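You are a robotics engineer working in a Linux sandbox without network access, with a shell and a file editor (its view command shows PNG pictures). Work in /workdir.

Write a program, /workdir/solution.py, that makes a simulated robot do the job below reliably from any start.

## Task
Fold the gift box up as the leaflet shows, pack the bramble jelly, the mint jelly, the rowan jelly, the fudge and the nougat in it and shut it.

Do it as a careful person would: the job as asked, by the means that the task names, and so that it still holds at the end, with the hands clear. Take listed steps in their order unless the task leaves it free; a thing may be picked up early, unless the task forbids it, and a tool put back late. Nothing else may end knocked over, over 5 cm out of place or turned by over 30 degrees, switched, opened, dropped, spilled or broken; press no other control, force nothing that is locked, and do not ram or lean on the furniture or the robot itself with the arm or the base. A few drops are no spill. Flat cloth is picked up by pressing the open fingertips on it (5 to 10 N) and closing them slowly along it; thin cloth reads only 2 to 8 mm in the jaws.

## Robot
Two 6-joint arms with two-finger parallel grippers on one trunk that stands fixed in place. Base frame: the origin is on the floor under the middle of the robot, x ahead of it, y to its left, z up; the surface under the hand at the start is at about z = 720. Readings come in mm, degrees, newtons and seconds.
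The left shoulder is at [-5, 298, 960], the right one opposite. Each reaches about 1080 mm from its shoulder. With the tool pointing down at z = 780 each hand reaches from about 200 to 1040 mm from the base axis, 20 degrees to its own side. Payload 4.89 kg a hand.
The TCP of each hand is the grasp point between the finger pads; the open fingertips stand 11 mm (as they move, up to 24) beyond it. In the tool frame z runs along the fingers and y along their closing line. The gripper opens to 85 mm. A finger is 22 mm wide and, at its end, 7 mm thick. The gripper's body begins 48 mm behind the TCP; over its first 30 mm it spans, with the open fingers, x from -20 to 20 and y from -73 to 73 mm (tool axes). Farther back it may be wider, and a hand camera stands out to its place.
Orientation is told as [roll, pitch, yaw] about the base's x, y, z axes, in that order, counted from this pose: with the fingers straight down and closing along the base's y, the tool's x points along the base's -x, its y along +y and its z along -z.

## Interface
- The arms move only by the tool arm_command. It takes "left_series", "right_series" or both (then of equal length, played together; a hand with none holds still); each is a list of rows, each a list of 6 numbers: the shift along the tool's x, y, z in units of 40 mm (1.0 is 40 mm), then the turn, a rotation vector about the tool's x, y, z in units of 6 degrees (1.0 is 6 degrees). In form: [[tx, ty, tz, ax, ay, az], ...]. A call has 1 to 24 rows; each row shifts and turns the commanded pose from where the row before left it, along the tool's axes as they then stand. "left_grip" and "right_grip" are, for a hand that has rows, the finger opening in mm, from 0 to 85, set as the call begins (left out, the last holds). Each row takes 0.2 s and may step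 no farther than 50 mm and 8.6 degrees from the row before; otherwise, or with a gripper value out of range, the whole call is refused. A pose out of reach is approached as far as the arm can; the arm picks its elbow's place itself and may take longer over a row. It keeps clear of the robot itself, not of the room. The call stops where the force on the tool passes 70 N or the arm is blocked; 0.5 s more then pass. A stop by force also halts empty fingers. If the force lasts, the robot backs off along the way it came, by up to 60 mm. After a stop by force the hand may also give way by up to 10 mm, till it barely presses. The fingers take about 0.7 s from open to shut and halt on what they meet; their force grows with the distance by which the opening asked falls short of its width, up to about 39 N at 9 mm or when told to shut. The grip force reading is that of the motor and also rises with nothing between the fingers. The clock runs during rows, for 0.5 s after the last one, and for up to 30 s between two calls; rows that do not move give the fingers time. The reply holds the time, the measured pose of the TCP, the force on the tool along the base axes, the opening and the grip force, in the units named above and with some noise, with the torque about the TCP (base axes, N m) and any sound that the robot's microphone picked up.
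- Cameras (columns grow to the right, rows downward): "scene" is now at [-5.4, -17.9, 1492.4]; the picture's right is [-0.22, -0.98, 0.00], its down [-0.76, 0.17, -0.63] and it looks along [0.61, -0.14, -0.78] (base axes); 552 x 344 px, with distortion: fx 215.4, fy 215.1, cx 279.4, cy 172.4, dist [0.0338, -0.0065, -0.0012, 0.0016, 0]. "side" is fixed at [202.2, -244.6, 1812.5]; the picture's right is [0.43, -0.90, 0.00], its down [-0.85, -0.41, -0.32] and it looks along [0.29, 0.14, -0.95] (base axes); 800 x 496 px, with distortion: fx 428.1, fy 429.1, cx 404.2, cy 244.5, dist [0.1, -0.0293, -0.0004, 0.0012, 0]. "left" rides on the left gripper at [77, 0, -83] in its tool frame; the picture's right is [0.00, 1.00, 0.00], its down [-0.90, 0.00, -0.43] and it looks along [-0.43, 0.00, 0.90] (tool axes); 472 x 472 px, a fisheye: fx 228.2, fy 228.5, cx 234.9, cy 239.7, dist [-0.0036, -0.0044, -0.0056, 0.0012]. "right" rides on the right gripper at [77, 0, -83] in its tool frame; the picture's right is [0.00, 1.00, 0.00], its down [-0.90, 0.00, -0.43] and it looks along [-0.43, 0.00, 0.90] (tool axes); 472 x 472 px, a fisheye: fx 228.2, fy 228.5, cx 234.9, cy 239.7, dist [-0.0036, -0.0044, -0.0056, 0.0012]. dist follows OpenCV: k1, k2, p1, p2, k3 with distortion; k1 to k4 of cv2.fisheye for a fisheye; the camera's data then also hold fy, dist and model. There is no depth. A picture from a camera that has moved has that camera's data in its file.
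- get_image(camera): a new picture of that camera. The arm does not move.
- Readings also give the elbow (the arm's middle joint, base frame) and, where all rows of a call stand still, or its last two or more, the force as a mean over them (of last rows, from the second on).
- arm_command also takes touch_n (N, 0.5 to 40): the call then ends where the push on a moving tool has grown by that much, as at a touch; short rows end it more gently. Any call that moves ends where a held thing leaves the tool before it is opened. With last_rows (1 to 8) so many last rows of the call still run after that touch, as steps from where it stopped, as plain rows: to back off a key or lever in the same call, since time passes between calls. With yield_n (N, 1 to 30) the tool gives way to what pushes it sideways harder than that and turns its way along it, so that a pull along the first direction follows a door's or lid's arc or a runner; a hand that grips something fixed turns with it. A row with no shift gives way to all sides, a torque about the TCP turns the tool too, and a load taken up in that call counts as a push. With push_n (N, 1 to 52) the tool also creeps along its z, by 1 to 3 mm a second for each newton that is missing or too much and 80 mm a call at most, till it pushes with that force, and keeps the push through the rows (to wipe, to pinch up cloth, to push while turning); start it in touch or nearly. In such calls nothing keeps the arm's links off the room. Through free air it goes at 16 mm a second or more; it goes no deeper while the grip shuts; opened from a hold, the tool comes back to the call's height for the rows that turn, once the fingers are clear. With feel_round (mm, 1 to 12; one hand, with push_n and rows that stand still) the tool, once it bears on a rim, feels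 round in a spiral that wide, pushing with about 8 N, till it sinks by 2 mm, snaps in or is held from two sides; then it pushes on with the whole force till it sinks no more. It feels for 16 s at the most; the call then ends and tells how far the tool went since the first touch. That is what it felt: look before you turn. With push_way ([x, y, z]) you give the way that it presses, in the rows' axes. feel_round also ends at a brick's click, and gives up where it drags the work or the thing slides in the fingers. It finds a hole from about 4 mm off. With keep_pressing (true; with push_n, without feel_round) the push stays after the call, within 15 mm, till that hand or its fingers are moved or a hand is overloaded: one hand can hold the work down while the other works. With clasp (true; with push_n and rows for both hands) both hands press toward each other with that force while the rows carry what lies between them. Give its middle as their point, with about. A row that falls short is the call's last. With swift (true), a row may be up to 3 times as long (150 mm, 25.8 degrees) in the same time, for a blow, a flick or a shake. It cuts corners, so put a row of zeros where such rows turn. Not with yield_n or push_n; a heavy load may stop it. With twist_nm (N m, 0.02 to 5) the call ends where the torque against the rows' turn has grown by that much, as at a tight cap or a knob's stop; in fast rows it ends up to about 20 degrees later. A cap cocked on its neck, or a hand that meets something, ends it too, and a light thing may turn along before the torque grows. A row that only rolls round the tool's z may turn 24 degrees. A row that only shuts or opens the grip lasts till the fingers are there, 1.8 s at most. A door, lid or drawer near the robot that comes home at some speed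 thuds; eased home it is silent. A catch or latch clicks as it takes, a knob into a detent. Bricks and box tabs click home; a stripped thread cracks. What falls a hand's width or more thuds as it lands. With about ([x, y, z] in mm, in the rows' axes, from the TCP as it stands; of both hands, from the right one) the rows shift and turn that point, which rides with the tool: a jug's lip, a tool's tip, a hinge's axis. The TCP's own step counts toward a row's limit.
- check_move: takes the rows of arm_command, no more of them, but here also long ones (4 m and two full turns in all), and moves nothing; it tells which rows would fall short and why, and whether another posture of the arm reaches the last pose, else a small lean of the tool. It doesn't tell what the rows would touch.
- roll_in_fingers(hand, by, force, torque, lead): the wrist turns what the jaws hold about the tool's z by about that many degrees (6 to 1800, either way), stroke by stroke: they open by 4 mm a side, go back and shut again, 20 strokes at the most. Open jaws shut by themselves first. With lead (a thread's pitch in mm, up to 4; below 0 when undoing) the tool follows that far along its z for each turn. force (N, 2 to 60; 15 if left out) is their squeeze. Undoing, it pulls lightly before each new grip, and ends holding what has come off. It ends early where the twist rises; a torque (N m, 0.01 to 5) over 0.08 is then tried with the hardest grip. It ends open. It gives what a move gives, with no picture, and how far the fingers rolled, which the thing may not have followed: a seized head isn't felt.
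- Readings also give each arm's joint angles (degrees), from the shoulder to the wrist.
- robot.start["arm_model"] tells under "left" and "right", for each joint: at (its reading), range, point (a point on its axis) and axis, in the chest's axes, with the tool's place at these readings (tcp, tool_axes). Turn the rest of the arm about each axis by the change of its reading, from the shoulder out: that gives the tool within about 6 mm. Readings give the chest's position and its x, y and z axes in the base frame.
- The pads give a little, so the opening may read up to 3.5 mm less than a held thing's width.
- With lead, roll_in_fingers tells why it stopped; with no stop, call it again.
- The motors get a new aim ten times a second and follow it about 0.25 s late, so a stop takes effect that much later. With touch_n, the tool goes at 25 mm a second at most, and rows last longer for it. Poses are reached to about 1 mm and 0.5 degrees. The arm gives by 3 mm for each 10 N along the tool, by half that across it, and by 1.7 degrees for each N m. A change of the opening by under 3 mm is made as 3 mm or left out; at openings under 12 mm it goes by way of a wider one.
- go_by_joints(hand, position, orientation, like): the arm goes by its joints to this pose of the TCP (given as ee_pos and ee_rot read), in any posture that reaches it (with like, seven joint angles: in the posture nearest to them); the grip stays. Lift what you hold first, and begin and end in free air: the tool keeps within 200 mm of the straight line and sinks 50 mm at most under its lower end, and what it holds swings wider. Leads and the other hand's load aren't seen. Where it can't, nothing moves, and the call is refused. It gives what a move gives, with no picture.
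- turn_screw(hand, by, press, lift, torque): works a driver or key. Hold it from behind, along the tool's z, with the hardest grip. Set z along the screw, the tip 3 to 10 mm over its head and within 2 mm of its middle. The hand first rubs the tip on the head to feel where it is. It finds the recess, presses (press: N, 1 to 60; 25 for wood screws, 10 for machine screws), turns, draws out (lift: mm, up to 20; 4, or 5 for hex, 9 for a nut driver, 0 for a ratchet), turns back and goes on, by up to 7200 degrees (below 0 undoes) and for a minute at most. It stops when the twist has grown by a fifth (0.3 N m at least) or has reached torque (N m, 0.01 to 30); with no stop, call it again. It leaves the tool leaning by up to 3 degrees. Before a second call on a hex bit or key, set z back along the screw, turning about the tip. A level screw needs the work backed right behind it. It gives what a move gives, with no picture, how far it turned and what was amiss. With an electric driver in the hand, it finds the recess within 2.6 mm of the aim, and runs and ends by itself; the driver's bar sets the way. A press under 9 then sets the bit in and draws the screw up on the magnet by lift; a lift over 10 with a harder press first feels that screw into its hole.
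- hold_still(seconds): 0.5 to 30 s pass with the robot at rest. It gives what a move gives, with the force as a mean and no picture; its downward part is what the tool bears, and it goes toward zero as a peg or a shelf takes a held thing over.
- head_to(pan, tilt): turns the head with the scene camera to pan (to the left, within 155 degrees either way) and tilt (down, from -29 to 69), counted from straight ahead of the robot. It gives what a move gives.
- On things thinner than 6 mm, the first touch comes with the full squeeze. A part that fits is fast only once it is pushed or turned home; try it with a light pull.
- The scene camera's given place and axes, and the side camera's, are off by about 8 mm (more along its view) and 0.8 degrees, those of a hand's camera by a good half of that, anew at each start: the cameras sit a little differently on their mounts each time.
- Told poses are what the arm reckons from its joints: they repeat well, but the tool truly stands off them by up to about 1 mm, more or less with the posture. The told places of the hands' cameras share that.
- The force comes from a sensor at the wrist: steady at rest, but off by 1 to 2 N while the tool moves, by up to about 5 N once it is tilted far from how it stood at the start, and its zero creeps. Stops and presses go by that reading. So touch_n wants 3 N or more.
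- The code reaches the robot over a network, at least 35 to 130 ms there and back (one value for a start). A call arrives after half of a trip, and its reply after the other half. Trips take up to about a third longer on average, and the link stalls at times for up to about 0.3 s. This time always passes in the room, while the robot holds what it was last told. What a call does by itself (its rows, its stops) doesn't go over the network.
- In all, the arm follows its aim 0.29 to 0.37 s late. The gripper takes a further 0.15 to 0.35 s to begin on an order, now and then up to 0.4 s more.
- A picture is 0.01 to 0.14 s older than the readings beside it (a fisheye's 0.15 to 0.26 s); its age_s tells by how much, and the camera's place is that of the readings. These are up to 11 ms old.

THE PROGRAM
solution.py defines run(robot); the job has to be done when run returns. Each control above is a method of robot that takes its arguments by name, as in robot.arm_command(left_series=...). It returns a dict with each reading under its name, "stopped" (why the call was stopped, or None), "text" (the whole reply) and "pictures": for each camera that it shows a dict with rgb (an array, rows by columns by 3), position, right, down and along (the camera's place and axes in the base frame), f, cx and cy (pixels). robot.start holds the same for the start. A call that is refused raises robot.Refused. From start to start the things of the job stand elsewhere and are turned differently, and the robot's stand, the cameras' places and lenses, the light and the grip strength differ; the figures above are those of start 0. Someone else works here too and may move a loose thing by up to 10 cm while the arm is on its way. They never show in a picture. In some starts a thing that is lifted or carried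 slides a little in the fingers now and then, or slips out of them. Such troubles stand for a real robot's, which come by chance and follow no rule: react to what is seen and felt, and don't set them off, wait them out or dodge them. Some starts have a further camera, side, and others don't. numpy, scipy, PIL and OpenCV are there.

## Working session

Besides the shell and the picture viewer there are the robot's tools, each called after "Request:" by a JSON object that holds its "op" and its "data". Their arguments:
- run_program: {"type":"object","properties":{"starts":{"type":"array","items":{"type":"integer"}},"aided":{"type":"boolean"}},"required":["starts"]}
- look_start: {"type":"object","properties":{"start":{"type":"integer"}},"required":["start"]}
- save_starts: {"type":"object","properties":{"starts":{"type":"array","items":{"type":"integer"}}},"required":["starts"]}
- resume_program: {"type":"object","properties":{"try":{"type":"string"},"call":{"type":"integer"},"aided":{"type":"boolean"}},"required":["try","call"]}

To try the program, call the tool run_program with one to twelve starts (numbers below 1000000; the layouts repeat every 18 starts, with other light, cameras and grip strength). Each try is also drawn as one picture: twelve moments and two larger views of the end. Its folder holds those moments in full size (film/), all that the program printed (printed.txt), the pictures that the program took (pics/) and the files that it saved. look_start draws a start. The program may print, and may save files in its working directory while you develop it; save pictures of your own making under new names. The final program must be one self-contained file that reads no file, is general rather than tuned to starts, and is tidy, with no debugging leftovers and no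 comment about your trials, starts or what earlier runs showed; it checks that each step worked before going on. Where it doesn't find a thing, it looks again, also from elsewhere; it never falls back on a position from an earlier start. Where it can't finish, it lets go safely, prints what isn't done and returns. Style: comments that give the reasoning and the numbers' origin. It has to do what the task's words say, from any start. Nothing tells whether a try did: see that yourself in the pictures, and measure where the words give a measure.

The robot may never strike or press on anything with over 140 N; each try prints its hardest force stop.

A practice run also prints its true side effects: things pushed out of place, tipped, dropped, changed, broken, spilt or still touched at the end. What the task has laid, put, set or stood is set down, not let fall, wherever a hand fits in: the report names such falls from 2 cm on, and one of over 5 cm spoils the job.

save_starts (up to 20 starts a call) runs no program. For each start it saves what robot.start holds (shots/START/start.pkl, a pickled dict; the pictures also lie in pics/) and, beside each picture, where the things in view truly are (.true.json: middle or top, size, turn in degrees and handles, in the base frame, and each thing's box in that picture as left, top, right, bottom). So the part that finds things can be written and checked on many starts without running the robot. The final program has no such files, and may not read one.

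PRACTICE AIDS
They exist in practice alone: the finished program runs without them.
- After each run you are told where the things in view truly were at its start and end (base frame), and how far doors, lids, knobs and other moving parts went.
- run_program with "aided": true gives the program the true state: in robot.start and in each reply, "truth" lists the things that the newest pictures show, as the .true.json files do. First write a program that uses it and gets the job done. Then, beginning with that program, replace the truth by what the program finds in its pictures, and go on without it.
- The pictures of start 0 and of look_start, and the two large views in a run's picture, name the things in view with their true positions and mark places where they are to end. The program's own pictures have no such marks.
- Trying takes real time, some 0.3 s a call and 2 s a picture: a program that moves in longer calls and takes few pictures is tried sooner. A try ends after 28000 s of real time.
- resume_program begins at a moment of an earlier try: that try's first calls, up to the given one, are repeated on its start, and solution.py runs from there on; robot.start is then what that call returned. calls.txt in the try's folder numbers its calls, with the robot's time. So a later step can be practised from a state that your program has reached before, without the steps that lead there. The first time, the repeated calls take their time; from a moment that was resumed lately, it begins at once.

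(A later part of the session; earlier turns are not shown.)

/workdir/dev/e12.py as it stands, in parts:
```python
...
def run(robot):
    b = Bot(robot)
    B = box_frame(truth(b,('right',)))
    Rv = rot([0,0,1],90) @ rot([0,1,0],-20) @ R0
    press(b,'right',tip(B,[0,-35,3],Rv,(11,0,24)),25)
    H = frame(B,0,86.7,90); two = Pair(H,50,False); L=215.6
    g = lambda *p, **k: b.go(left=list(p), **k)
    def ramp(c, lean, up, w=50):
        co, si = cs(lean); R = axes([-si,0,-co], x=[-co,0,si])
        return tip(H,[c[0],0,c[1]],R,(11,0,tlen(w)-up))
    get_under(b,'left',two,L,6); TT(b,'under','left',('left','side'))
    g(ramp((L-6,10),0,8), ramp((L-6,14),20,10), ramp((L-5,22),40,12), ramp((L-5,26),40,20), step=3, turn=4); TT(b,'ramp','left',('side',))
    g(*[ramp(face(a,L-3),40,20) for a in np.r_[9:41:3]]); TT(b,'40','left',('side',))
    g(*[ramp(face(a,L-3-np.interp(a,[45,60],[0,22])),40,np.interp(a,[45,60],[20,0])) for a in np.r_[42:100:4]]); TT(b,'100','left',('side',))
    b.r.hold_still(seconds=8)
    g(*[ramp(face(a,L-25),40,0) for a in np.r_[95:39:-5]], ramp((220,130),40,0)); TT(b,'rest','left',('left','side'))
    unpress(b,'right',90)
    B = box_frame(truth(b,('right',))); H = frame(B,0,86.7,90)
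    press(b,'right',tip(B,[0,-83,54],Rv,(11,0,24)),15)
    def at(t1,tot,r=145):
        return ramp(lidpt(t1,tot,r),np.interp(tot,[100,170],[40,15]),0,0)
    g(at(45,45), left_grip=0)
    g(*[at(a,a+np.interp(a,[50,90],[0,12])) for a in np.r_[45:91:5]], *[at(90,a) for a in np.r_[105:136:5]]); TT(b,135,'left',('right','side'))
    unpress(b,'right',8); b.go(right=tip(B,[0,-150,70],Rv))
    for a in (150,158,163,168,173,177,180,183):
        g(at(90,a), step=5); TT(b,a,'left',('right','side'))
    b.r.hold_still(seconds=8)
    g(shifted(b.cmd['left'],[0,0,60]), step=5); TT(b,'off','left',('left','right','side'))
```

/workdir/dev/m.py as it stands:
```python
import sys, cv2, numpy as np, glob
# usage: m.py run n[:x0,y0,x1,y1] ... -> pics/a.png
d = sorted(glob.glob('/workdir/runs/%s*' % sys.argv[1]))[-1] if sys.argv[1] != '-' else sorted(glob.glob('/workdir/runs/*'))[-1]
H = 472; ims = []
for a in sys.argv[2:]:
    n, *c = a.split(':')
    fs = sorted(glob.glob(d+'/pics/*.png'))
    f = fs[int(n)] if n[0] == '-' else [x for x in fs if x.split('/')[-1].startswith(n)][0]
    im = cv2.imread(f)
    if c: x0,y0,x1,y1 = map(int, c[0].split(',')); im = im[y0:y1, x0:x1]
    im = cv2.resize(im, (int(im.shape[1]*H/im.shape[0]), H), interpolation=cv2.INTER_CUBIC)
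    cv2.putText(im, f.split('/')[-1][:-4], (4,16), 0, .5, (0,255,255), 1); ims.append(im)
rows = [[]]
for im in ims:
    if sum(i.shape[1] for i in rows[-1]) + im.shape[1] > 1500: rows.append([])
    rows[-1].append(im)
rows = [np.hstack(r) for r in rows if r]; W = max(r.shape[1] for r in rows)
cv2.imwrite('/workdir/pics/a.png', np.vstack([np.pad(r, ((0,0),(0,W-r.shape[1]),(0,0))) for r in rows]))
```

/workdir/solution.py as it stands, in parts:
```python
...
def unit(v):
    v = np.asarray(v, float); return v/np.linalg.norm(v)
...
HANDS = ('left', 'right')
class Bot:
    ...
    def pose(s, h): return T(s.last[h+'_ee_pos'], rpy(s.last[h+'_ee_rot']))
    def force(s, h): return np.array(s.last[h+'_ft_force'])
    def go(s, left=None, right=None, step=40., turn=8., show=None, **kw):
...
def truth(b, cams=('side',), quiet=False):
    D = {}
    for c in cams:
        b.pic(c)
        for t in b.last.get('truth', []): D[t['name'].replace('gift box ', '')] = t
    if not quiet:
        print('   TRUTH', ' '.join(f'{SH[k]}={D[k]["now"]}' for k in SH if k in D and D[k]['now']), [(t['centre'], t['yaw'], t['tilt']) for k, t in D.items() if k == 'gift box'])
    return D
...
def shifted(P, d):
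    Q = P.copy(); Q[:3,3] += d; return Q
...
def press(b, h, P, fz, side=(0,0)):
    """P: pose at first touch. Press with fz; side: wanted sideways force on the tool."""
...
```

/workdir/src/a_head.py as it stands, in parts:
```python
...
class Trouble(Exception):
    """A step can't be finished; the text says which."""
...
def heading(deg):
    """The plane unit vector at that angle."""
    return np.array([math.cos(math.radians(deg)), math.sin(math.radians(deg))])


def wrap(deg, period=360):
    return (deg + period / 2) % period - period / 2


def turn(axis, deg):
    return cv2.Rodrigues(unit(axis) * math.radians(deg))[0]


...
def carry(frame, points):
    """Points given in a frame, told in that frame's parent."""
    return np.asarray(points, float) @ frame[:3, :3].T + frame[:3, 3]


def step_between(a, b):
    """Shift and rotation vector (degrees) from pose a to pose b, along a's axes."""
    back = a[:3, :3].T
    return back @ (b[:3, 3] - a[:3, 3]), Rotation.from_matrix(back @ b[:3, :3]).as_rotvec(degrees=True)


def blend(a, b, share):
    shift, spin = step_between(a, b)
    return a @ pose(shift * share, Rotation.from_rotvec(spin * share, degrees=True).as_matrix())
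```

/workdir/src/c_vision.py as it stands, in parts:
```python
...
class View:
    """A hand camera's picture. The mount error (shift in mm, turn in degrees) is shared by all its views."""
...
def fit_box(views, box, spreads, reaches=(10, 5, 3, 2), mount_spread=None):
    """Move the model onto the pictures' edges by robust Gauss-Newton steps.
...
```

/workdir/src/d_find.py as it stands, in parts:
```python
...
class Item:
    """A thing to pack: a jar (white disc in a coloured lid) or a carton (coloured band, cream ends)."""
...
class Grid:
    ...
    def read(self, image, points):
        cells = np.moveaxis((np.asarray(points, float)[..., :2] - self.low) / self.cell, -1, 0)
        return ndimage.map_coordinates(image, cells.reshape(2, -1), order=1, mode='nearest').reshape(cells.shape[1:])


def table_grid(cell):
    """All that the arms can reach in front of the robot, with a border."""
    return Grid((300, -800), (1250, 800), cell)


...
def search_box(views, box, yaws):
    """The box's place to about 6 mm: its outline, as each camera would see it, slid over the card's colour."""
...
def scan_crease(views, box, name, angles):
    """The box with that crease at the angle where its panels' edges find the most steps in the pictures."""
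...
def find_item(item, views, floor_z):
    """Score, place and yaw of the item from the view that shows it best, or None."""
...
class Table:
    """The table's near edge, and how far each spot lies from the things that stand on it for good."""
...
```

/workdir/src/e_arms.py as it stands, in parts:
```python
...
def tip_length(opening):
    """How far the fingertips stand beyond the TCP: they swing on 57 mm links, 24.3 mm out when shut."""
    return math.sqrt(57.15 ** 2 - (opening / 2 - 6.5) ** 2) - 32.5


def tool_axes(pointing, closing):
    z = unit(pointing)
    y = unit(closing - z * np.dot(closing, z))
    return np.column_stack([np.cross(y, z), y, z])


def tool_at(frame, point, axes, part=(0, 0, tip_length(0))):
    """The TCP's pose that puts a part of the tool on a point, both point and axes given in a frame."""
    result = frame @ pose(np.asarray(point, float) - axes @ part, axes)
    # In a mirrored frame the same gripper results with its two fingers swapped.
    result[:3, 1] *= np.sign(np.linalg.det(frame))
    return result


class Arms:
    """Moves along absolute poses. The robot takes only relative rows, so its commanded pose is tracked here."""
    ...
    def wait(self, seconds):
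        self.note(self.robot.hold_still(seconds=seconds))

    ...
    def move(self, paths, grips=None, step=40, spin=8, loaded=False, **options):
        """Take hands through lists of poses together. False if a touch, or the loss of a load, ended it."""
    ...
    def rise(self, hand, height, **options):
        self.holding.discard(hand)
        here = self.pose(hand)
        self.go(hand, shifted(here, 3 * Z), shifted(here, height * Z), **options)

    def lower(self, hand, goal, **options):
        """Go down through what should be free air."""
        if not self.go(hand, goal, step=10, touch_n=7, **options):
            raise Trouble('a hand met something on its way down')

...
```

```bash
cd /workdir; cat > src/f_look.py <<'E'

# ---------------------------------------------------------------- keeping track of the scene

PLACE_SPREAD = {'x': 15, 'y': 15, 'yaw': 4}
MOUNT_SPREAD = (5, 5, 5, 0.6, 0.6, 0.6)   # the stated error of a hand camera's mount
REACH = 900        # from an arm's first axis to a tool that points down; the arm's model gives 927 at full stretch
SIGN = {'left': 1, 'right': -1}


class Scene:
    """What the hand cameras have shown: the box, the items and the table."""

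    def __init__(self, arms):
        self.arms = arms
        self.mounts = {hand: np.zeros(6) for hand in HANDS}
        self.items = [Item('bramble jelly', 'purple', True), Item('mint jelly', 'lime', True),
                      Item('rowan jelly', 'red', True), Item('fudge', 'red', False), Item('nougat', 'blue', False)]
        self.box = self.table = None
        self.calibration = []

    def look(self, *hands):
        self.arms.wait(0.5)   # pictures are up to 0.26 s old, and the arm lags by 0.37 s
        return [View(hand, self.arms.robot.get_image(camera=hand)['pictures'][hand], self.mounts)
                for hand in hands or HANDS]

    def look_from(self, x, y, apart, z, yaw=0, tilt=0):
        """Both hands look from mirrored poses to either side of (x, y)."""
        self.arms.move({hand: [pose((x, y + sign * apart, z), turn(Y, tilt) @ turn(Z, sign * yaw) @ DOWN)]
                        for hand, sign in SIGN.items()}, dict.fromkeys(HANDS, 85))
        return self.look()

    def survey(self):
        """Find the blank, the items and the table, and calibrate both cameras on the blank's outline."""
        level = 720   # the stated height, to be refined by sight and then by touch
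        views = []
        for where in ((620, 0, 420, level + 300, 0, -20), (640, 0, 150, level + 300, 0, -15),
                      (740, 0, 380, level + 330, 0, 0), (560, 0, 250, level + 330, 0, 0)):
            views += self.look_from(*where)
            if len(views) >= 4:
                self.box = search_box(views[-4:], Box(x=700, y=0, z=level, yaw=0), range(-180, 180, 3))
                self.spot_items(views, self.items)
                if self.box and all(item.place is not None for item in self.items):
                    break
        if not self.box:
            raise Trouble('the blank is not in sight')
        # Turning and tilting the hands tells a shifted camera from a shifted blank.
        x, y = np.clip(carry(self.box.frame(), (0, 75, 0))[:2], (550, -60), (720, 60))
        near = []
        for dx, apart, height, yaw, tilt in ((-90, 150, 180, 0, -25), (0, 130, 160, -85, 0), (40, 130, 140, 0, 15),
                                             (-20, 170, 160, 75, 0), (-30, 170, 210, 0, 0)):
            near += self.look_from(x + dx, y, apart, level + height, yaw, tilt)
        self.calibration = near
        self.calibrate(5)
        self.spot_items(views + near[-2:], self.items)
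        self.table = Table(views + near, self.box, [item for item in self.items if item.place is not None])

    def calibrate(self, z_spread):
        box, support = fit_box(self.calibration, self.box, {**PLACE_SPREAD, 'z': z_spread}, (12, 8, 4, 3, 2, 2),
                               MOUNT_SPREAD)
        if share(support) < 0.5:
            raise Trouble('the blank does not keep to its outline')
        self.box = box

    def spot_items(self, views, items):
        for item in items:
            match = find_item(item, views, self.box['z'] if self.box else 720)
            if match:
                _, item.place, item.yaw = match

    def follow(self, views, *creases, angles=range(0, 131, 4)):
        """Bring the box up to date. The named creases may have any of these angles, the others have barely moved."""
        spreads = {**PLACE_SPREAD, **{name: 3 for name in CREASES if self.box[name] > 20}}
        box = self.box
        for lost in (False, True):
            if lost:
                box = search_box(views, box, box['yaw'] + np.arange(-45, 46, 3)) or box
            box, _ = fit_box(views, box, PLACE_SPREAD, (10, 5))
            for name in creases:
                box = scan_crease(views, box, name, angles)
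            box, support = fit_box(views, box, {**spreads, **dict.fromkeys(creases, 6)}, (4, 3, 2))
            if share(support) > 0.45:
                self.box = box
                return support
        raise Trouble('the box does not look as it should')


def share(support):
    seen, due = np.sum(list(support.values()), axis=0)
    return seen / max(due, 30)

E
cat > src/g_fold.py <<'E'

# ---------------------------------------------------------------- folding

def outer_face(angle, distance):
    """A point on a folding panel's outer face, as (outward from its crease, up from the table)."""
    cos, sin = heading(angle)
    return np.array([distance * cos + CARD / 2 * sin, CARD / 2 + distance * sin - CARD / 2 * cos])


def on_inner_wall(front, total, distance):
    """A point on the inner wall while it rolls over; the narrow wall top takes 0.6 of the bend between them."""
    top = front + min(0.6 * (total - front), 90)
    return WALL_HEIGHT * heading(front) + TOP_WIDTH * heading(top) + outer_face(total, distance)


class Tips:
    """Poses for two fingertips side by side along a crease, whose frame has x outward and z up."""

    def __init__(self, frame, opening, camera_outward=True):
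        self.frame, self.opening, self.side = frame, opening, 1 if camera_outward else -1

    def __call__(self, first, second=None, lean=0, up=0, face=1):
        """Put the fingers' inward face (face -1: outward, 0: middle), up from their ends, at these (x, z)."""
        first, second = np.array(first, float), np.array(first if second is None else second, float)
        dx, dz = second - first
        apart = self.opening + 4.8   # between the middles of the two tips
        closing = -self.side * unit((dx, math.sqrt(max(apart ** 2 - dx ** 2 - dz ** 2, 1)), dz))
        cos, sin = heading(lean)
        pointing = np.array([-sin, 0, -cos])
        axes = tool_axes(pointing - closing * (pointing @ closing), closing)
        x, z = (first + second) / 2
        return tool_at(self.frame, (x, 0, z), axes, (-FINGER * self.side * face, 0, tip_length(self.opening) - up))

    def shut(self):
        return Tips(self.frame, 0, self.side > 0)


class Folder:
    """Folds the creases. One hand pins the blank to the table while the other works.

    The working frame is the box's own, mirrored if need be so that x leads away from the robot.
    A crease yields at about 240 N mm and springs back to 0.65 * (angle - 12) after being held
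    for 8 s, so each panel is folded well past square.
    """

    DWELL = 8

    def __init__(self, arms, scene):
        self.arms, self.scene = arms, scene
        self.mirror = 1 if heading(scene.box['yaw'])[0] > 0 else -1
        self.front_hand, self.lid_hand = ('right', 'left')[::self.mirror]

    def frame(self, x=0, y=0, facing=0):
        return self.scene.box.frame() @ np.diag([self.mirror, 1., 1., 1.]) @ pose((x, y, 0), turn(Z, facing))

    def named(self, sx, part):
        return ('left ' if sx * self.mirror < 0 else 'right ') + part

    def overview(self, *creases, **options):
        """Both hands let go, draw back to their own ends of the box and look at it."""
        arms = self.arms
        arms.holding.clear()
        top = self.scene.box['z'] + 170
        arms.move({hand: [shifted(arms.pose(hand), max(top - arms.pose(hand)[2, 3], 0) * Z)] for hand in HANDS})
        arms.move({self.front_hand: [tool_at(self.frame(), (-20, -130, 170), DOWN)],
                   self.lid_hand: [tool_at(self.frame(), (-20, 200, 170), DOWN)]}, dict.fromkeys(HANDS, 85))
        views = self.scene.look()
        arms.aim = {hand: arms.pose(hand) for hand in HANDS}
        self.scene.follow(views, *creases, **options)
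        return views

    def pin(self, hand, y, lean, force=25):
        """Pin the blank on its middle line, leaning toward this hand's own end to leave the other one room."""
        axes = turn(X, lean if hand == self.front_hand else -lean) @ DOWN
        self.arms.press(hand, tool_at(self.frame(), (0, y, CARD + 1.5), axes), force)

    def get_under(self, hand, tips, edge, push=7):
        """Get two fingertips under a cut edge that lies flat on the table, that far from its crease.

        The first finger pushes into the edge and lifts it by friction; the second slides in below
        before the first lets go and joins it.
        """
        arms = self.arms
        outward = tips.frame[:3, 0]
        arms.go(hand, tips((edge + 6, 90), (edge + 11, 90)), grip=tips.opening)
        arms.lower(hand, tips((edge + 6, 6), (edge + 11, 7)))
        rest = arms.force(hand)
        for _ in range(4):
            arms.go(hand, tips((edge + 5, -2), (edge + 10, 0)), step=3)
            excess = (arms.force(hand) - rest)[2] - 3.5
            if abs(excess) < 2:
                break
            tips.frame = shifted(tips.frame, GIVE * excess * Z)
        for _ in range(3):
            arms.go(hand, *[tips((edge - push, -2), (edge - push + 9, 0))] * 2, step=2)
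            if (arms.force(hand) - rest) @ outward > 8:
                break
            tips.frame = shifted(tips.frame, -3 * outward)
        x = edge - push
        arms.go(hand, tips((x - 0.5, 10), (x + 9, 1)), tips((x - 0.5, 10), (x - 1.5, 1.5)), step=2)
        arms.go(hand, tips((x + 9, 10), (x - 1.5, 2)), tips((x + 9, 2), (x - 1.5, 2)), tips((x, 2)), step=3)

    @staticmethod
    def behind(tips, edge, angle):
        """The fingers behind a rising panel, overlapping its edge by about 9 mm."""
        if angle >= 90:
            return tips(outer_face(angle, edge - 9))
        inset, drop = np.interp(angle, (0, 50, 85), (6, 5, 0)), np.interp(angle, (60, 90), (6, 9))
        return tips(outer_face(angle, edge - inset) - (0, drop))

    def fold_panel(self, hand, name, tips, edge, furthest, least):
        """Crease a short panel so that it stays up, and check that it does."""
        arms, scene = self.arms, self.scene
        start = scene.box[name]
        if start < 35:
            self.get_under(hand, tips, edge)
            arms.go(hand, *[self.behind(tips, edge, angle) for angle in np.r_[15:50:3, 50:101:5]])
        else:
            arms.go(hand, tips((edge + 6, 90)), grip=tips.opening)
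            arms.lower(hand, tips((edge + 6, 15)))
            arms.go(hand, *[self.behind(tips, edge, angle) for angle in np.linspace(start - 10, 100, 10)])
        # Past square the load is along the fingers, which an open finger can't bear.
        arms.go(hand, *[tips(outer_face(angle, edge - 7)) for angle in np.linspace(100, furthest, 12)], grip=0)
        arms.wait(self.DWELL)
        arms.go(hand, *[tips(outer_face(angle, edge - 7)) for angle in np.linspace(furthest, 62, 12)])
        arms.go(hand, shifted(arms.aim[hand], 90 * Z), grip=tips.opening)
        scene.follow(scene.look(), name)
        if scene.box[name] < least:
            raise Trouble(f'the {name} does not stay up')

    def sides(self):
        todo = [sx for sx in (-1, 1) if self.scene.box[self.named(sx, 'side')] < 68]
        if todo:
            self.pin(self.lid_hand, 45, 35)
        for sx in todo:
            # 140 asked gives 134, beyond which the straight ears would meet the base.
            tips = Tips(self.frame(sx * SIDE_X, -15, 90 - 90 * sx), 50, sx < 0)
            self.fold_panel(self.front_hand, self.named(sx, 'side'), tips, SIDE_HEIGHT, 139, 68)

    def fold_ear(self, hand, sx, sy):
        """Sweep an ear in about its upright crease with shut fingers."""
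        arms, scene, frame = self.arms, self.scene, self.frame()
        name = self.named(sx, 'front ear' if sy < 0 else 'back ear')
        height, furthest = 20, 138
        crease = np.array([sx * (SIDE_X + 5), sy * EAR_Y])   # the side leans out by 5 mm at the finger's height
        # The fingers' narrow edge faces the ear at the end of the sweep; the camera stays on the robot's side.
        axes = turn(Z, -45 * sx * sy) @ DOWN

        def at(angle, z=height, gap=0):
            cos, sin = heading(angle)
            stand_off = CARD / 2 + gap + np.abs(heading(angle - 135)) @ (FINGER, 14)
            place = crease + 40 * np.array([-sx * sin, sy * cos]) + stand_off * np.array([sx * cos, sy * sin])
            return tool_at(frame, (*place, z), axes)

        arms.go(hand, shifted(arms.aim[hand], max(frame[2, 3] + 115 - arms.aim[hand][2, 3], 0) * Z),
                at(0, 90, 18), grip=0)
        arms.lower(hand, at(0, gap=18))
        arms.go(hand, *[at(angle) for angle in np.linspace(0, furthest, 16)], step=8)
        arms.wait(self.DWELL)
        arms.go(hand, *[at(angle) for angle in np.linspace(furthest, 65, 8)], at(65, 100))
        scene.follow(scene.look(), name)
        if scene.box[name] < 68:
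            raise Trouble(f'the {name} does not stay in')

    def ears(self, sy):
        worker, holder = (self.front_hand, self.lid_hand)[::-sy]
        todo = [sx for sx in (-1, 1) if self.scene.box[self.named(sx, 'front ear' if sy < 0 else 'back ear')] < 68]
        if todo:
            self.pin(holder, -40 * sy, 35, 15)
        for sx in todo:
            self.fold_ear(worker, sx, sy)

    def ramp_up(self, hand, tips, edge, lean):
        """Raise a long panel to 40 degrees on leaning fingers; upright ones would buckle its creases."""
        self.arms.go(hand, tips((edge - 6, 10), up=8), tips((edge - 6, 14), lean=lean / 2, up=10),
                     tips((edge - 5, 22), lean=lean, up=12), tips((edge - 5, 26), lean=lean, up=20), step=3, turn=4)
        first = math.degrees(math.asin(32 / edge))
        self.arms.go(hand, *[tips(outer_face(angle, edge - 3), lean=lean, up=20) for angle in np.arange(first, 41, 3)])

    def roll_front_wall(self):
        """Raise the front wall and crease its two upper folds with shut fingers."""
        arms, scene, hand = self.arms, self.scene, self.front_hand
        edge = WALL_HEIGHT + TOP_WIDTH + INNER_HEIGHT
        tips = Tips(self.frame(0, FRONT_Y, -90), 46)   # both fingers fit between the tabs
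        self.get_under(hand, tips, edge)
        self.ramp_up(hand, tips, edge, 30)
        arms.go(hand, *[tips(outer_face(angle, edge - np.interp(angle, (42, 60), (3, 12))),
                             lean=np.interp(angle, (60, 95), (30, 0)), up=np.interp(angle, (42, 60), (20, 0)))
                        for angle in np.r_[42:97:3]])
        scene.follow(scene.look(), 'front wall')
        if scene.box['front wall'] < 65:
            raise Trouble('the front wall did not come up')
        finger = Tips(self.frame(0, FRONT_Y, -90), 0)

        def on_edge(front, total):
            if total <= 180:
                return finger(on_inner_wall(front, total, 50) - (0, 2), face=0)
            return finger(on_inner_wall(front, total, 39) - (0, 2.5), face=-1)

        arms.go(hand, *[finger(on_inner_wall(93, total, 45)) for total in (110, 115, 120, 125)], on_edge(94, 140),
                grip=0, step=6)
        # Pushing on the inner wall's end holds the front wall back. Past square it would jam the ears.
        arms.go(hand, *[on_edge(front, total) for front, total in zip(np.linspace(94, 76, 5), np.linspace(140, 148, 5))],
                *[on_edge(np.interp(total, (180, 215), (75, 82)), total) for total in range(155, 216, 5)])
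        arms.wait(self.DWELL)
        arms.go(hand, *[on_edge(82, total) for total in (205, 195, 185)],
                *[finger(point, face=0) for point in ((-20, 56), (-2, 57), (5, 62), (15, 75), (25, 100))], step=5)
        arms.go(hand, finger((25, 140), face=0))

    def pinch_front_wall(self):
        """Squeeze the inner wall down against the front wall, then drag its tabs into their slots."""
        arms, hand, frame = self.arms, self.front_hand, self.frame(0, FRONT_Y, -90)

        def jaws(outer, inner):
            span = np.array([inner[0] - outer[0], 0, inner[1] - outer[1]])
            opening = np.linalg.norm(span)
            axes = tool_axes((-span[2], 0, span[0]), span)
            x, z = (np.asarray(outer) + inner) / 2
            return tool_at(frame, (x, 0, z), axes, (0, 0, tip_length(opening))), opening

        def leaning(outer, opening):
            return jaws(outer, outer + opening * heading(125))[0]

        arms.go(hand, leaning((90, 75), 85), grip=85)
        arms.go(hand, leaning((40, 32), 85), leaning((6, 32), 85), step=10)
        arms.go(hand, *[leaning((6, 32), 54)] * 3, grip=54)
        for total in range(180, 261, 10):
            front = np.interp(total, (205, 230), (82, 89))
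            inner = on_inner_wall(front, total, np.interp(total, (180, 260), (36, 41)))
            height = min(32, inner[1] - np.interp(total, (200, 240), (10, 0)))
            goal, opening = jaws((np.interp(total, (205, 230), (6, 1.5)), height), inner)
            arms.go(hand, goal, goal, grip=opening)
        arms.go(hand, *[jaws((1.5, 17), (-9, 17))[0]] * 3, grip=12)
        arms.grip(hand, 0)
        arms.go(hand, *[jaws((1.5, z), (-9, z))[0] for z in (15, 13, 11, 9, 7, 5, 5)])
        arms.grip(hand, 40)
        arms.rise(hand, 110)

    def seat_front_wall(self):
        """Press the wall's top down till the tabs are home; they click at 15 N."""
        finger = Tips(self.frame(0, FRONT_Y, -90), 0)
        self.arms.press(self.front_hand, finger((-TOP_WIDTH / 2, WALL_HEIGHT + 5), face=0), 30)
        self.arms.rise(self.front_hand, 100)

    def front_wall(self):
        arms = self.arms
        self.pin(self.lid_hand, 45, 25)
        self.roll_front_wall()
        arms.clicks = 0
        self.pinch_front_wall()
        self.seat_front_wall()
        if not arms.clicks:
            raise Trouble('the tabs of the front wall did not click')
        self.scene.box.update({name: 90 for name in CREASES if 'front' in name or 'side' in name},
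                              **{'wall top': 87, 'inner wall': 92})

    def wings_and_flap(self):
        """They are creased while the lid lies flat, since it then has the table to back it."""
        box, hand = self.scene.box, self.lid_hand
        todo = [sx for sx in (-1, 1) if box[self.named(sx, 'wing')] < 76]
        if todo or box['flap'] < 76:
            self.pin(self.front_hand, 175, 25)
        for sx in todo:
            tips = Tips(self.frame(sx * WING_X, 240, 90 - 90 * sx), 44, sx < 0)
            self.fold_panel(hand, self.named(sx, 'wing'), tips, WING_HEIGHT - 1, 150, 76)
        if box['flap'] < 76:
            self.fold_panel(hand, 'flap', Tips(self.frame(0, FLAP_Y, 90), 50), FLAP_HEIGHT, 150, 76)

    def back_wall(self):
        """Raise the back wall, and the lid with it, and let it spring back half way."""
        arms, hand = self.arms, self.lid_hand
        arms.press(self.front_hand, Tips(self.frame(0, -35, -90), 0)((0, CARD), lean=20, face=-1), 25)
        edge = FLAP_Y - BACK_Y + CARD / 2
        tips = Tips(self.frame(0, BACK_Y, 90), 50, False)
        self.get_under(hand, tips, edge, 6)
        self.ramp_up(hand, tips, edge, 40)
        arms.go(hand, *[tips(outer_face(angle, edge - np.interp(angle, (45, 60), (3, 25))), lean=40,
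                             up=np.interp(angle, (45, 60), (20, 0))) for angle in range(42, 100, 4)])
        arms.wait(self.DWELL)
        arms.go(hand, *[tips(outer_face(angle, edge - 25), lean=40) for angle in range(95, 39, -5)],
                tips((220, 130), lean=40))

E
sed -i 's/step=3, turn=4/step=3, spin=4/' src/g_fold.py
cat > src/h_pack.py <<'E'

# ---------------------------------------------------------------- moving things

class Mover:
    """Carries the items, and slides the blank."""

    CARRY = 75   # an item's foot is carried this high: over the walls (54) and the jars (42)

    def __init__(self, arms, scene):
        self.arms, self.scene = arms, scene

    def slide_blank(self, goal, hands):
        """Drag the blank under two fingertips, which slip a little, so look again after each stretch."""
        arms, scene = self.arms, self.scene
        for hand, y in zip(hands, (-30, 220)):
            arms.press(hand, tool_at(np.eye(4), carry(scene.box.frame(), (0, y, CARD)), DOWN), 10)
        scene.box['z'] = np.mean([arms.pose(hand)[2, 3] for hand in HANDS]) - tip_length(0) - CARD
        goal = goal.but({'z': scene.box['z']})
        scene.calibrate(0.2)
        scene.follow(scene.look())
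        for _ in range(12):
            here = scene.box.frame()
            shift, spin = np.linalg.norm(step_between(here, goal.frame()), axis=1)
            if shift < 7 and spin < 1.5:
                return
            there = blend(here, goal.frame(), min(1, 70 / shift, 12 / spin)) @ np.linalg.inv(here)
            paths = {}
            for hand in HANDS:
                way = carry(there, arms.pose(hand)[:3, 3]) - arms.pose(hand)[:3, 3]
                # The arm must first bend by 2 mm to pull the blank along.
                paths[hand] = [pose((*(arms.pose(hand)[:3, 3] + way + 2.5 * unit(way))[:2], arms.aim[hand][2, 3]),
                                    arms.aim[hand][:3, :3])]
            arms.move(paths, step=8)
            moved = there @ here
            scene.box = scene.box.but({'x': moved[0, 3], 'y': moved[1, 3],
                                       'yaw': math.degrees(math.atan2(moved[1, 0], moved[0, 0]))})
            scene.follow(scene.look())
        raise Trouble('the blank does not slide')

E
cat > dev/harness.py <<'E'

# ================= dev harness
import pickle, base64, builtins, sys, traceback, time
np.set_printoptions(precision=1, suppress=True, linewidth=200)
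_LOG = open('log.txt', 'w')
def print(*a, **k):
    builtins.print(*a, file=_LOG, flush=True)
SH = {'left side':'LS','right side':'RS','left front ear':'LFE','right front ear':'RFE','left back ear':'LBE','right back ear':'RBE','front wall':'FW','wall top':'WT','inner wall':'IW','back wall':'BW','lid':'LID','left wing':'LW','right wing':'RW','flap':'FL'}
class Proxy:
    def __init__(s, robot, n=0):
        s.r = robot; s.start = robot.start; s.n = n; s.Refused = robot.Refused; s.truth = {}; s.fresh = {}; s.t = 0; s.verbose = False
    def __getattr__(s, name):
        def call(**k):
            r = getattr(s.r, name)(**k); s.n += 1; s.t = r.get('time_s', s.t)
            odd = [l for l in r['text'].split('\n') if not re.match('time_s|left_|right_|chest|head pan|(left|right) joints allow|hardest press|stops so far', l)]
            if name != 'get_image': s.fresh = {}
            if odd and name != 'get_image': print(f'   [{s.n}] {where()}', ' | '.join(odd).replace('; the commanded pose is now the measured one', '')[:230])
            if name == 'arm_command' and s.verbose: print(f'   [{s.n}] {where()}', *[f'{h[0]}: F{np.array(r[h+"_ft_force"])} w{r[h+"_grip_width"]}' for h in HANDS if h+'_series' in k])
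            for t in r.get('truth', []) if name == 'get_image' else []:
                key = t['name'].replace('gift box ', '').replace('lid wing', 'wing').replace('lid flap', 'flap'); s.truth[key] = t; s.fresh[key] = t
            return r
        return call
def where():
    return '>'.join(f'{f.name}:{f.lineno}' for f in traceback.extract_stack() if f.name not in ('<module>', 'call', 'where', 'go', 'move', 'run', 'follow_', 'attempt', '_follow') and 'solution' in f.filename)[-60:]
_follow0 = Scene.follow
def _follow(s, views, *creases, **k):
    try:
        sup = _follow0(s, views, *creases, **k); sh = '%.2f' % share(sup)
    except Trouble:
        report(s, 'FAILED'); raise
    report(s, sh); return sup
Scene.follow = _follow
def report(s, tag=''):
    p = s.arms.robot; b = s.box; t = p.fresh.get('gift box')
    out = f'[{p.n}] t={p.t:.0f} {where()} {tag} box {b["x"]:.1f} {b["y"]:.1f} {b["z"]:.1f} {b["yaw"]:.1f}'
    if t: out += f' (err {b["x"]-t["centre"][0]:.1f} {b["y"]-t["centre"][1]:.1f} {wrap(b["yaw"]-t["yaw"]):.1f})'
    for k, n in SH.items():
        tr = p.fresh.get(k, {}).get('now')
        if abs(b[k]) > 3 or (tr and abs(tr) > 3): out += f' {n}={b[k]:.0f}' + (f'/{tr:.0f}' if tr is not None else '')
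    print(out)
def TT(arms, tag='', cams=HANDS):
    p = arms.robot
    for c in cams: p.get_image(camera=c)
    print(f'   TT[{p.n}]', tag, ' '.join(f'{n}={p.fresh[k]["now"]}' for k, n in SH.items() if k in p.fresh and abs(p.fresh[k]['now']) > 3), *[f'{h[0]}F{arms.force(h)}' for h in HANDS])
def checkpoint(name, arms, scene):
    p = arms.robot
    st = dict(n=p.n, aim=arms.aim, holding=arms.holding, mounts=scene.mounts, box=dict(scene.box), items=[dict(i.__dict__) for i in scene.items],
              edge=scene.table.edge, room=np.minimum(scene.table.room, 255).astype(np.uint8))
    pickle.dump(st, open(f'state_{name}.pkl', 'wb')); print(f'== checkpoint {name} call {p.n} t={p.t:.0f}')
def restore(robot):
    import zlib
    st = pickle.loads(zlib.decompress(base64.b64decode(STATE)))
    arms = Arms(Proxy(robot, st['n'])); arms.aim, arms.holding = st['aim'], st['holding']
    scene = Scene(arms); scene.mounts = st['mounts']; scene.box = Box(st['box'])
    for i, d in zip(scene.items, st['items']): i.__dict__.update(d)
    scene.table = Table.__new__(Table); scene.table.grid = table_grid(4); scene.table.edge = st['edge']; scene.table.room = st['room'].astype(float)
    return arms, scene
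E
cat > dev/build.py <<'E'
# usage: build.py exp.py [run state]   or   build.py final
import sys, glob, base64, zlib, pickle
src = ''.join(open(f).read() for f in sorted(glob.glob('/workdir/src/*.py')))
if sys.argv[1] != 'final':
    src += open('/workdir/dev/harness.py').read()
    if len(sys.argv) > 2:
        f = sorted(glob.glob(f'/workdir/runs/{sys.argv[2]}*/state_{sys.argv[3]}.pkl'))[-1]; raw = open(f, 'rb').read()
        src += f'\nSTATE = {base64.b64encode(zlib.compress(raw))!r}\n'; print(f, 'call', pickle.loads(raw)['n'])
    src += open(f'/workdir/dev/{sys.argv[1]}.py').read()
open('/workdir/solution.py', 'w').write(src); compile(src, 'solution.py', 'exec')
E
cat > dev/x1.py <<'E'
def run(robot):
    arms = Arms(Proxy(robot)); scene = Scene(arms)
    try:
        scene.survey(); report(scene); print(scene.mounts, scene.table.edge, [(i.name, i.place, np.linalg.norm(i.place-arms.robot.truth[i.name]['centre'][:2]).round(1)) for i in scene.items])
        f = Folder(arms, scene); m = Mover(arms, scene)
        m.slide_blank(scene.box.but(dict(x=scene.table.edge+180, y=-84*f.mirror, yaw=90-90*f.mirror)), (f.front_hand, f.lid_hand)); print(scene.mounts)
        for name, step in (('sides', f.sides), ('fears', lambda: f.ears(-1)), ('bears', lambda: f.ears(1)), ('wall', f.front_wall), ('wings', f.wings_and_flap), ('back', f.back_wall)):
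            f.overview(); checkpoint(name, arms, scene); step()
        TT(arms); checkpoint('end', arms, scene)
    except Trouble as e:
        print('TROUBLE', e); TT(arms)
E
python3 dev/build.py x1
```

```text
(no output)
```

Request:
{"op": "run_program", "data": {"starts": [13], "aided": true}}

```text
start 13: the program ran to its end; ended at 323 s after 157 calls; force stops 0; side effects: gift box is still touched; gift box inner is still touched; picture: runs/033_start13/film.png
truly, at the start (base frame, mm): gift box middle [712.0, -84.0, 721.0], turned -2.0 degrees; bramble jelly middle [566.0, -392.0, 741.0], turned 47.0 degrees; gift box inside top [712.0, -83.0, 723.0], turned -2.0 degrees; mint jelly middle [852.0, -454.0, 741.0], turned -39.0 degrees; rowan jelly middle [759.0, -348.0, 741.0], turned 115.0 degrees; fudge middle [606.0, 310.0, 732.0], turned -125.0 degrees; nougat middle [900.0, 342.0, 732.0], turned 74.0 degrees; gift box left lid wing middle [608.0, 142.0, 721.0], turned to 0.0 degrees (shut 90.0, open 0.0); gift box left back ear middle [594.0, 31.0, 721.0], turned to 0.0 degrees (shut 90.0, open 0.0); gift box lid middle [720.0, 135.0, 721.0], turned to 0.0 degrees (shut 90.0, open 0.0); gift box back wall middle [716.0, 28.0, 721.0], turned to -0.0 degrees (shut 90.0, open 0.0); gift box left side middle [590.0, -80.0, 721.0], turned to 0.0 degrees (shut 90.0, open 0.0); gift box left front ear middle [586.0, -193.0, 721.0], turned to -0.0 degrees (shut 90.0, open 0.0); gift box inner wall middle [706.0, -254.0, 721.0], turned to -0.0 degrees (shut 90.0, open 0.0); gift box lid flap middle [723.0, 237.0, 721.0], turned to 0.0 degrees (shut 90.0, open 0.0); gift box wall top middle [707.0, -226.0, 721.0], turned to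 -0.0 degrees (shut 90.0, open 0.0)
truly, at the end (base frame, mm): gift box middle [708.0, -82.0, 721.0], turned 0.0 degrees; bramble jelly middle [566.0, -392.0, 741.0], turned 47.0 degrees; gift box inside top [708.0, -80.0, 723.0], turned 0.0 degrees; mint jelly middle [852.0, -454.0, 741.0], turned -39.0 degrees; rowan jelly middle [759.0, -348.0, 741.0], turned 115.0 degrees; fudge middle [606.0, 310.0, 732.0], turned -125.0 degrees; nougat middle [900.0, 342.0, 732.0], turned 74.0 degrees; gift box inner wall middle [708.0, -165.0, 804.0], turned to 6.1 degrees (shut 90.0, open 0.0); gift box wall top middle [708.0, -170.0, 776.0], turned to 6.9 degrees (shut 90.0, open 0.0); gift box back wall middle [708.0, 31.0, 721.0], turned to 0.0 degrees (shut 90.0, open 0.0); gift box right back ear middle [783.0, 6.0, 753.0], turned to 81.6 degrees (shut 90.0, open 0.0); gift box left back ear middle [634.0, 5.0, 752.0], turned to 82.4 degrees (shut 90.0, open 0.0); gift box front wall middle [708.0, -169.0, 747.0], turned to 88.1 degrees (shut 90.0, open 0.0); gift box left front ear middle [635.0, -165.0, 753.0], turned to 89.1 degrees (shut 90.0, open 0.0); gift box right front ear middle [782.0, -165.0, 753.0], turned to 89.1 degrees (shut 90.0, open 0.0); gift box right side middle [810.0, -82.0, 747.0], turned to 77.2 degrees (shut 90.0, open 0.0)
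truly, parts that move: gift box left lid wing turns from 90 (shut) to 0 (open) degrees: 0 at the start, 0 to 0 on the way, 0 at the end; gift box left back ear turns from 90 (shut) to 0 (open) degrees: 0 at the start, -3.9 to 139.5 on the way, 82.4 at the end; gift box lid turns from 90 (shut) to 0 (open) degrees: 0 at the start, -0.1 to 0 on the way, -0 at the end; gift box back wall turns from 90 (shut) to 0 (open) degrees: -0 at the start, -0 to -0 on the way, 0 at the end; gift box left side turns from 90 (shut) to 0 (open) degrees: 0 at the start, 0 to 136.5 on the way, 79.1 at the end; gift box left front ear turns from 90 (shut) to 0 (open) degrees: -0 at the start, -3.9 to 137.6 on the way, 89.1 at the end; gift box inner wall turns from 90 (shut) to 0 (open) degrees: -0 at the start, -0 to 9.6 on the way, 6.1 at the end; gift box lid flap turns from 90 (shut) to 0 (open) degrees: 0 at the start, 0 to 0 on the way, 0 at the end
```

```bash
cd /workdir; cat > dev/log.sh <<'E'
#!/bin/bash
# last run's logs
n=$(ls /workdir/runs | tail -1 | cut -c1-3); n=${1:-$n}
for d in /workdir/runs/${n}_*; do echo "#### $(basename $d)"; cat $d/log.txt | grep -v "left the tool" | cut -c1-${W:-210}; done
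E
chmod +x dev/log.sh; dev/log.sh
```

```text
#### 033_start13
[28] t=33 report:1059  box 713.5 -84.6 719.7 -2.0 (err 1.5 -0.6 0.0)
{'left': array([ 3.7, -2.5,  0.4, -0.3, -0.3,  0. ]), 'right': array([ 5.2,  1.8,  0.6, -0.5, -0.3,  0.3])} 528.0 [('bramble jelly', array([ 567., -391.]), np.float64(1.4)), ('mint jelly', array([ 852., -454.])
[38] t=55 slide_blank:1005>report:1059 0.78 box 713.7 -83.6 719.6 -1.9 (err 1.7 0.4 0.1)
[42] t=57 slide_blank:1022>report:1059 0.85 box 707.9 -84.7 719.6 -0.9 (err 0.9 0.3 0.1)
{'left': array([ 3.6, -2.6,  0.5, -0.3, -0.3,  0. ]), 'right': array([ 5.3,  1.7,  0.6, -0.5, -0.3,  0.3])}
[47] t=63 overview:772>report:1059 0.77 box 707.4 -85.6 719.6 -0.9 (err 1.4 -0.6 0.1)
== checkpoint sides call 47 t=63
[68] t=113 sides:841>fold_panel:830>report:1059 0.71 box 711.2 -85.1 719.6 1.0 (err 0.2 -0.1 -0.0) LS=81/81
[84] t=154 sides:841>fold_panel:830>report:1059 0.73 box 709.0 -85.4 719.6 -0.1 (err 2.0 -0.4 -0.1) LS=80/80 RS=79/80
[89] t=159 overview:772>report:1059 0.85 box 708.6 -85.4 719.6 -0.1 (err 1.6 -0.4 -0.1) LS=81 RS=79
== checkpoint fears call 89 t=159
[101] t=192 <lambda>:1088>ears:874>fold_ear:864>report:1059 0.70 box 707.7 -85.7 719.6 0.2 (err -0.3 -0.7 0.2) LS=81/79 RS=77/80 LFE=87/81
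[109] t=217 <lambda>:1088>ears:874>fold_ear:864>report:1059 0.66 box 708.7 -85.1 719.6 -0.1 (err 0.7 -0.1 -0.1) LS=79/79 RS=77/77 LFE=84 RFE=84/82
[114] t=223 overview:772>report:1059 0.79 box 708.4 -84.8 719.6 0.0 (err 1.4 0.2 0.0) LS=79 RS=77 LFE=84/81 RFE=84/82
== checkpoint bears call 114 t=223
[126] t=256 <lambda>:1088>ears:874>fold_ear:864>report:1059 0.61 box 708.6 -84.4 719.6 0.0 (err 1.6 0.6 0.0) LS=78/79 RS=76/77 LFE=85/81 RFE=84/82 LBE=85/82
[134] t=281 <lambda>:1088>ears:874>fold_ear:864>report:1059 0.59 box 708.0 -84.7 719.6 -0.2 (err 1.0 0.3 -0.2) LS=79/79 RS=77/78 LFE=84/81 RFE=84/82 LBE=83 RBE=81/82
[139] t=287 overview:772>report:1059 0.84 box 708.3 -85.0 719.6 -0.0 (err 1.3 -0.0 -0.0) LS=80 RS=77 LFE=84/81 RFE=83/82 LBE=83/82 RBE=81
== checkpoint wall call 139 t=287
[155] t=322 front_wall:951>roll_front_wall:893>report:1059 FAILED box 708.3 -85.0 719.6 -0.0 (err 0.3 -3.0 -0.0) LS=80 RS=77/77 LFE=84/89 RFE=83/89 LBE=83/82 RBE=81/82 FW=0/88 WT=0/7 IW=0/6
TROUBLE the box does not look as it should
   TT[157]  RS=77.2 LFE=89.1 RFE=89.1 LBE=82.4 RBE=81.6 FW=88.1 WT=6.9 IW=6.1 lF[-1.4  7.7 24.4] rF[-0.6 -1.4  0.6]
```

```bash
cd /workdir; ls runs/033_start13/pics/*.png | tail -12 | xargs -n1 basename | tr '\n' ' '; python3 dev/m.py - -6 -5 -4 -3 -8 -7
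```

```text
139_left.png 140_right.png 154_left.png 155_right.png 163_left.png 164_right.png 169_left.png 170_right.png 187_left.png 188_right.png 189_left.png 190_right.png 
```

View /workdir/pics/a.png

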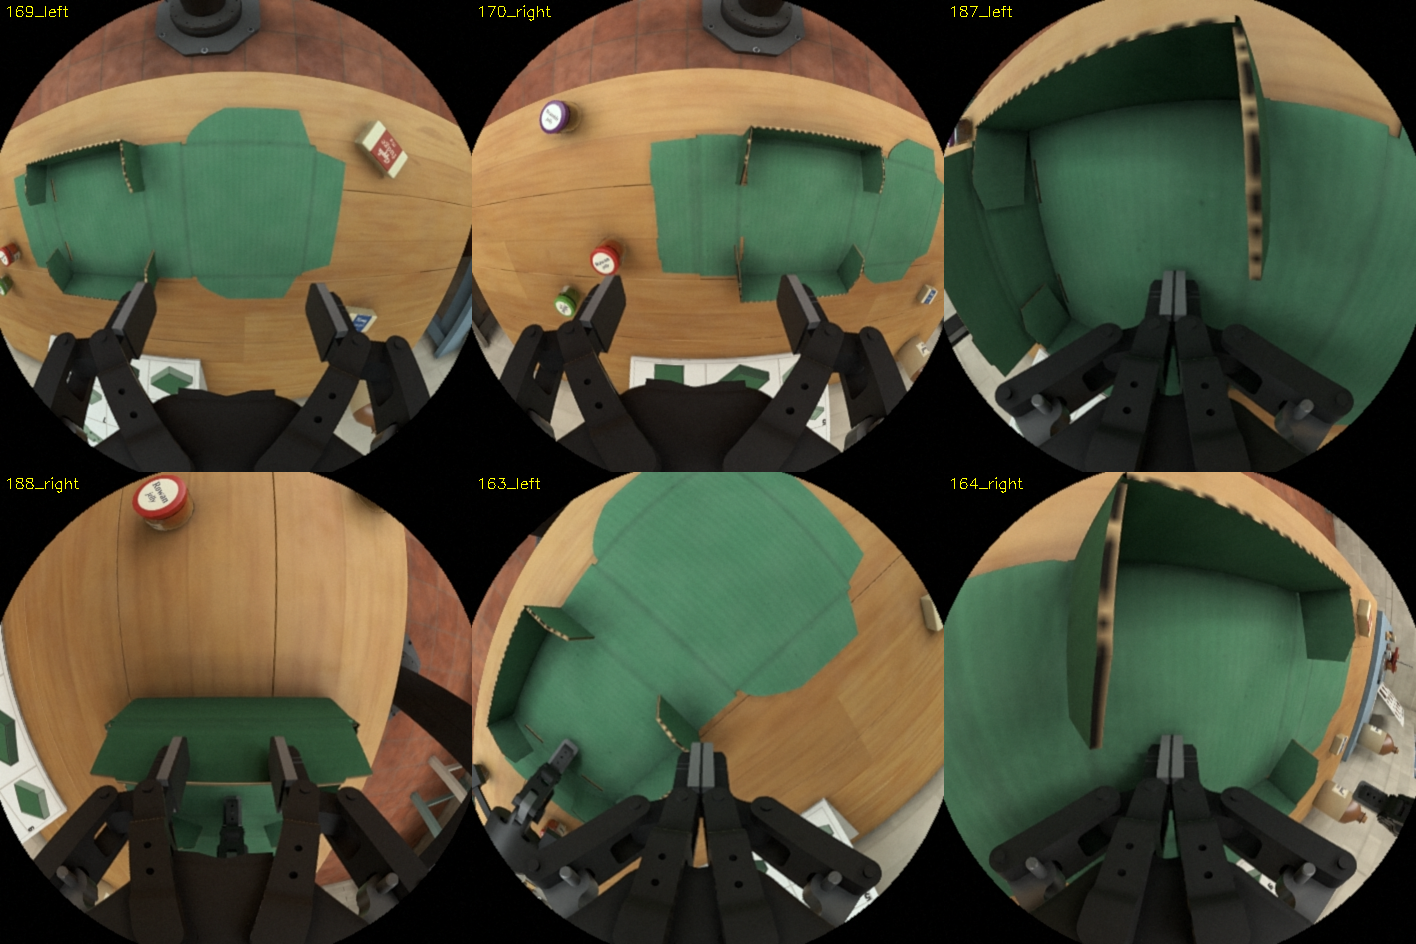

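```bash
cd /workdir; sed -n '1,6p;135,142p' runs/033_start13/calls.txt | cut -c1-150; wc -l runs/033_start13/calls.txt; ls runs/033_start13
```

```text
1 2.6 s arm_command
2 3.7 s hold_still
3 3.8 s get_image
4 3.9 s get_image
5 6.1 s arm_command
6 7.2 s hold_still
135 283.6 s arm_command
136 285.7 s arm_command
137 286.8 s hold_still
138 286.9 s get_image
139 287.0 s get_image
140 288.9 s arm_command
141 292.2 s arm_command
142 294.4 s arm_command
157 runs/033_start13/calls.txt
calls.txt
film
film.png
log.txt
pics
printed.txt
solution.py
state_bears.pkl
state_fears.pkl
state_sides.pkl
state_wall.pkl
```

```bash
cd /workdir; python3 - <<'E'
s=open('src/f_look.py').read()
a=s.index("    def follow("); b=s.index("def share(")
s=s[:a]+'''    def follow(self, views, expected=None):
        """Bring the box up to date. Creases given an expected angle are searched for; the rest barely move."""
        expected = expected or {}
        start = self.box.but(expected)
        spreads = {**PLACE_SPREAD, **{name: 3 for name in CREASES if start[name] > 3}, **dict.fromkeys(expected, 6)}
        for lost in (False, True):
            box = lost and search_box(views, start, start['yaw'] + np.arange(-45, 46, 3)) or start
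            box, _ = fit_box(views, box, PLACE_SPREAD, (10, 5))
            for name in expected:
                box = scan_crease(views, box, name, range(0, 125, 4))
            box, support = fit_box(views, box, spreads, (4, 3, 2))
            if share(support) > 0.4:
                self.box = box
                return support
        raise Trouble('the box does not look as it should')


'''+s[b:]
open('src/f_look.py','w').write(s)
s=open('src/g_fold.py').read()
s=s.replace("def overview(self, *creases, **options):","def overview(self, expected=None):").replace("self.scene.follow(views, *creases, **options)","self.scene.follow(views, expected)")
s=s.replace("scene.follow(scene.look(), name)","scene.follow(scene.look(), {name: 82})")
s=s.replace("""        scene.follow(scene.look(), 'front wall')
""","""        # The wall has pushed the ears square, and its upper creases bend a little under the fingers.
        scene.box.update({'left front ear': 89, 'right front ear': 89, 'wall top': 7, 'inner wall': 6})
        scene.follow(scene.look(), {'front wall': 88})
""")
open('src/g_fold.py','w').write(s)
s=open('dev/harness.py').read().replace("def _follow(s, views, *creases, **k):","def _follow(s, views, *a):").replace("_follow0(s, views, *creases, **k)","_follow0(s, views, *a)").replace("'_follow')","'_follow', 'report', '<lambda>')")
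s+='''
def spy(arms, names, cams=('right',)):
    """log the truth after every go() called directly from these functions"""
    go0 = Arms.go
    def go(s, *a, **k):
        r = go0(s, *a, **k); f = sys._getframe(1)
        if f.f_code.co_name in names or f.f_code.co_name == 'grip' and f.f_back.f_code.co_name in names: TT(s, f'{f.f_code.co_name}:{f.f_lineno} w={s.opening(a[0])}', cams)
        return r
    Arms.go = go
'''
open('dev/harness.py','w').write(s)
E
cat > dev/x2.py <<'E'
def run(robot):
    arms, scene = restore(robot); f = Folder(arms, scene); spy(arms, ('pinch_front_wall', 'roll_front_wall'))
    try:
        for name, step in (('wall', f.front_wall), ('wings', f.wings_and_flap), ('back', f.back_wall)):
            if name != 'wall': f.overview(); checkpoint(name, arms, scene)
            step()
        TT(arms); checkpoint('end', arms, scene)
    except Trouble as e:
        print('TROUBLE', e); TT(arms)
E
python3 dev/build.py x2 033 wall
```

```text
/workdir/runs/033_start13/state_wall.pkl call 139
```

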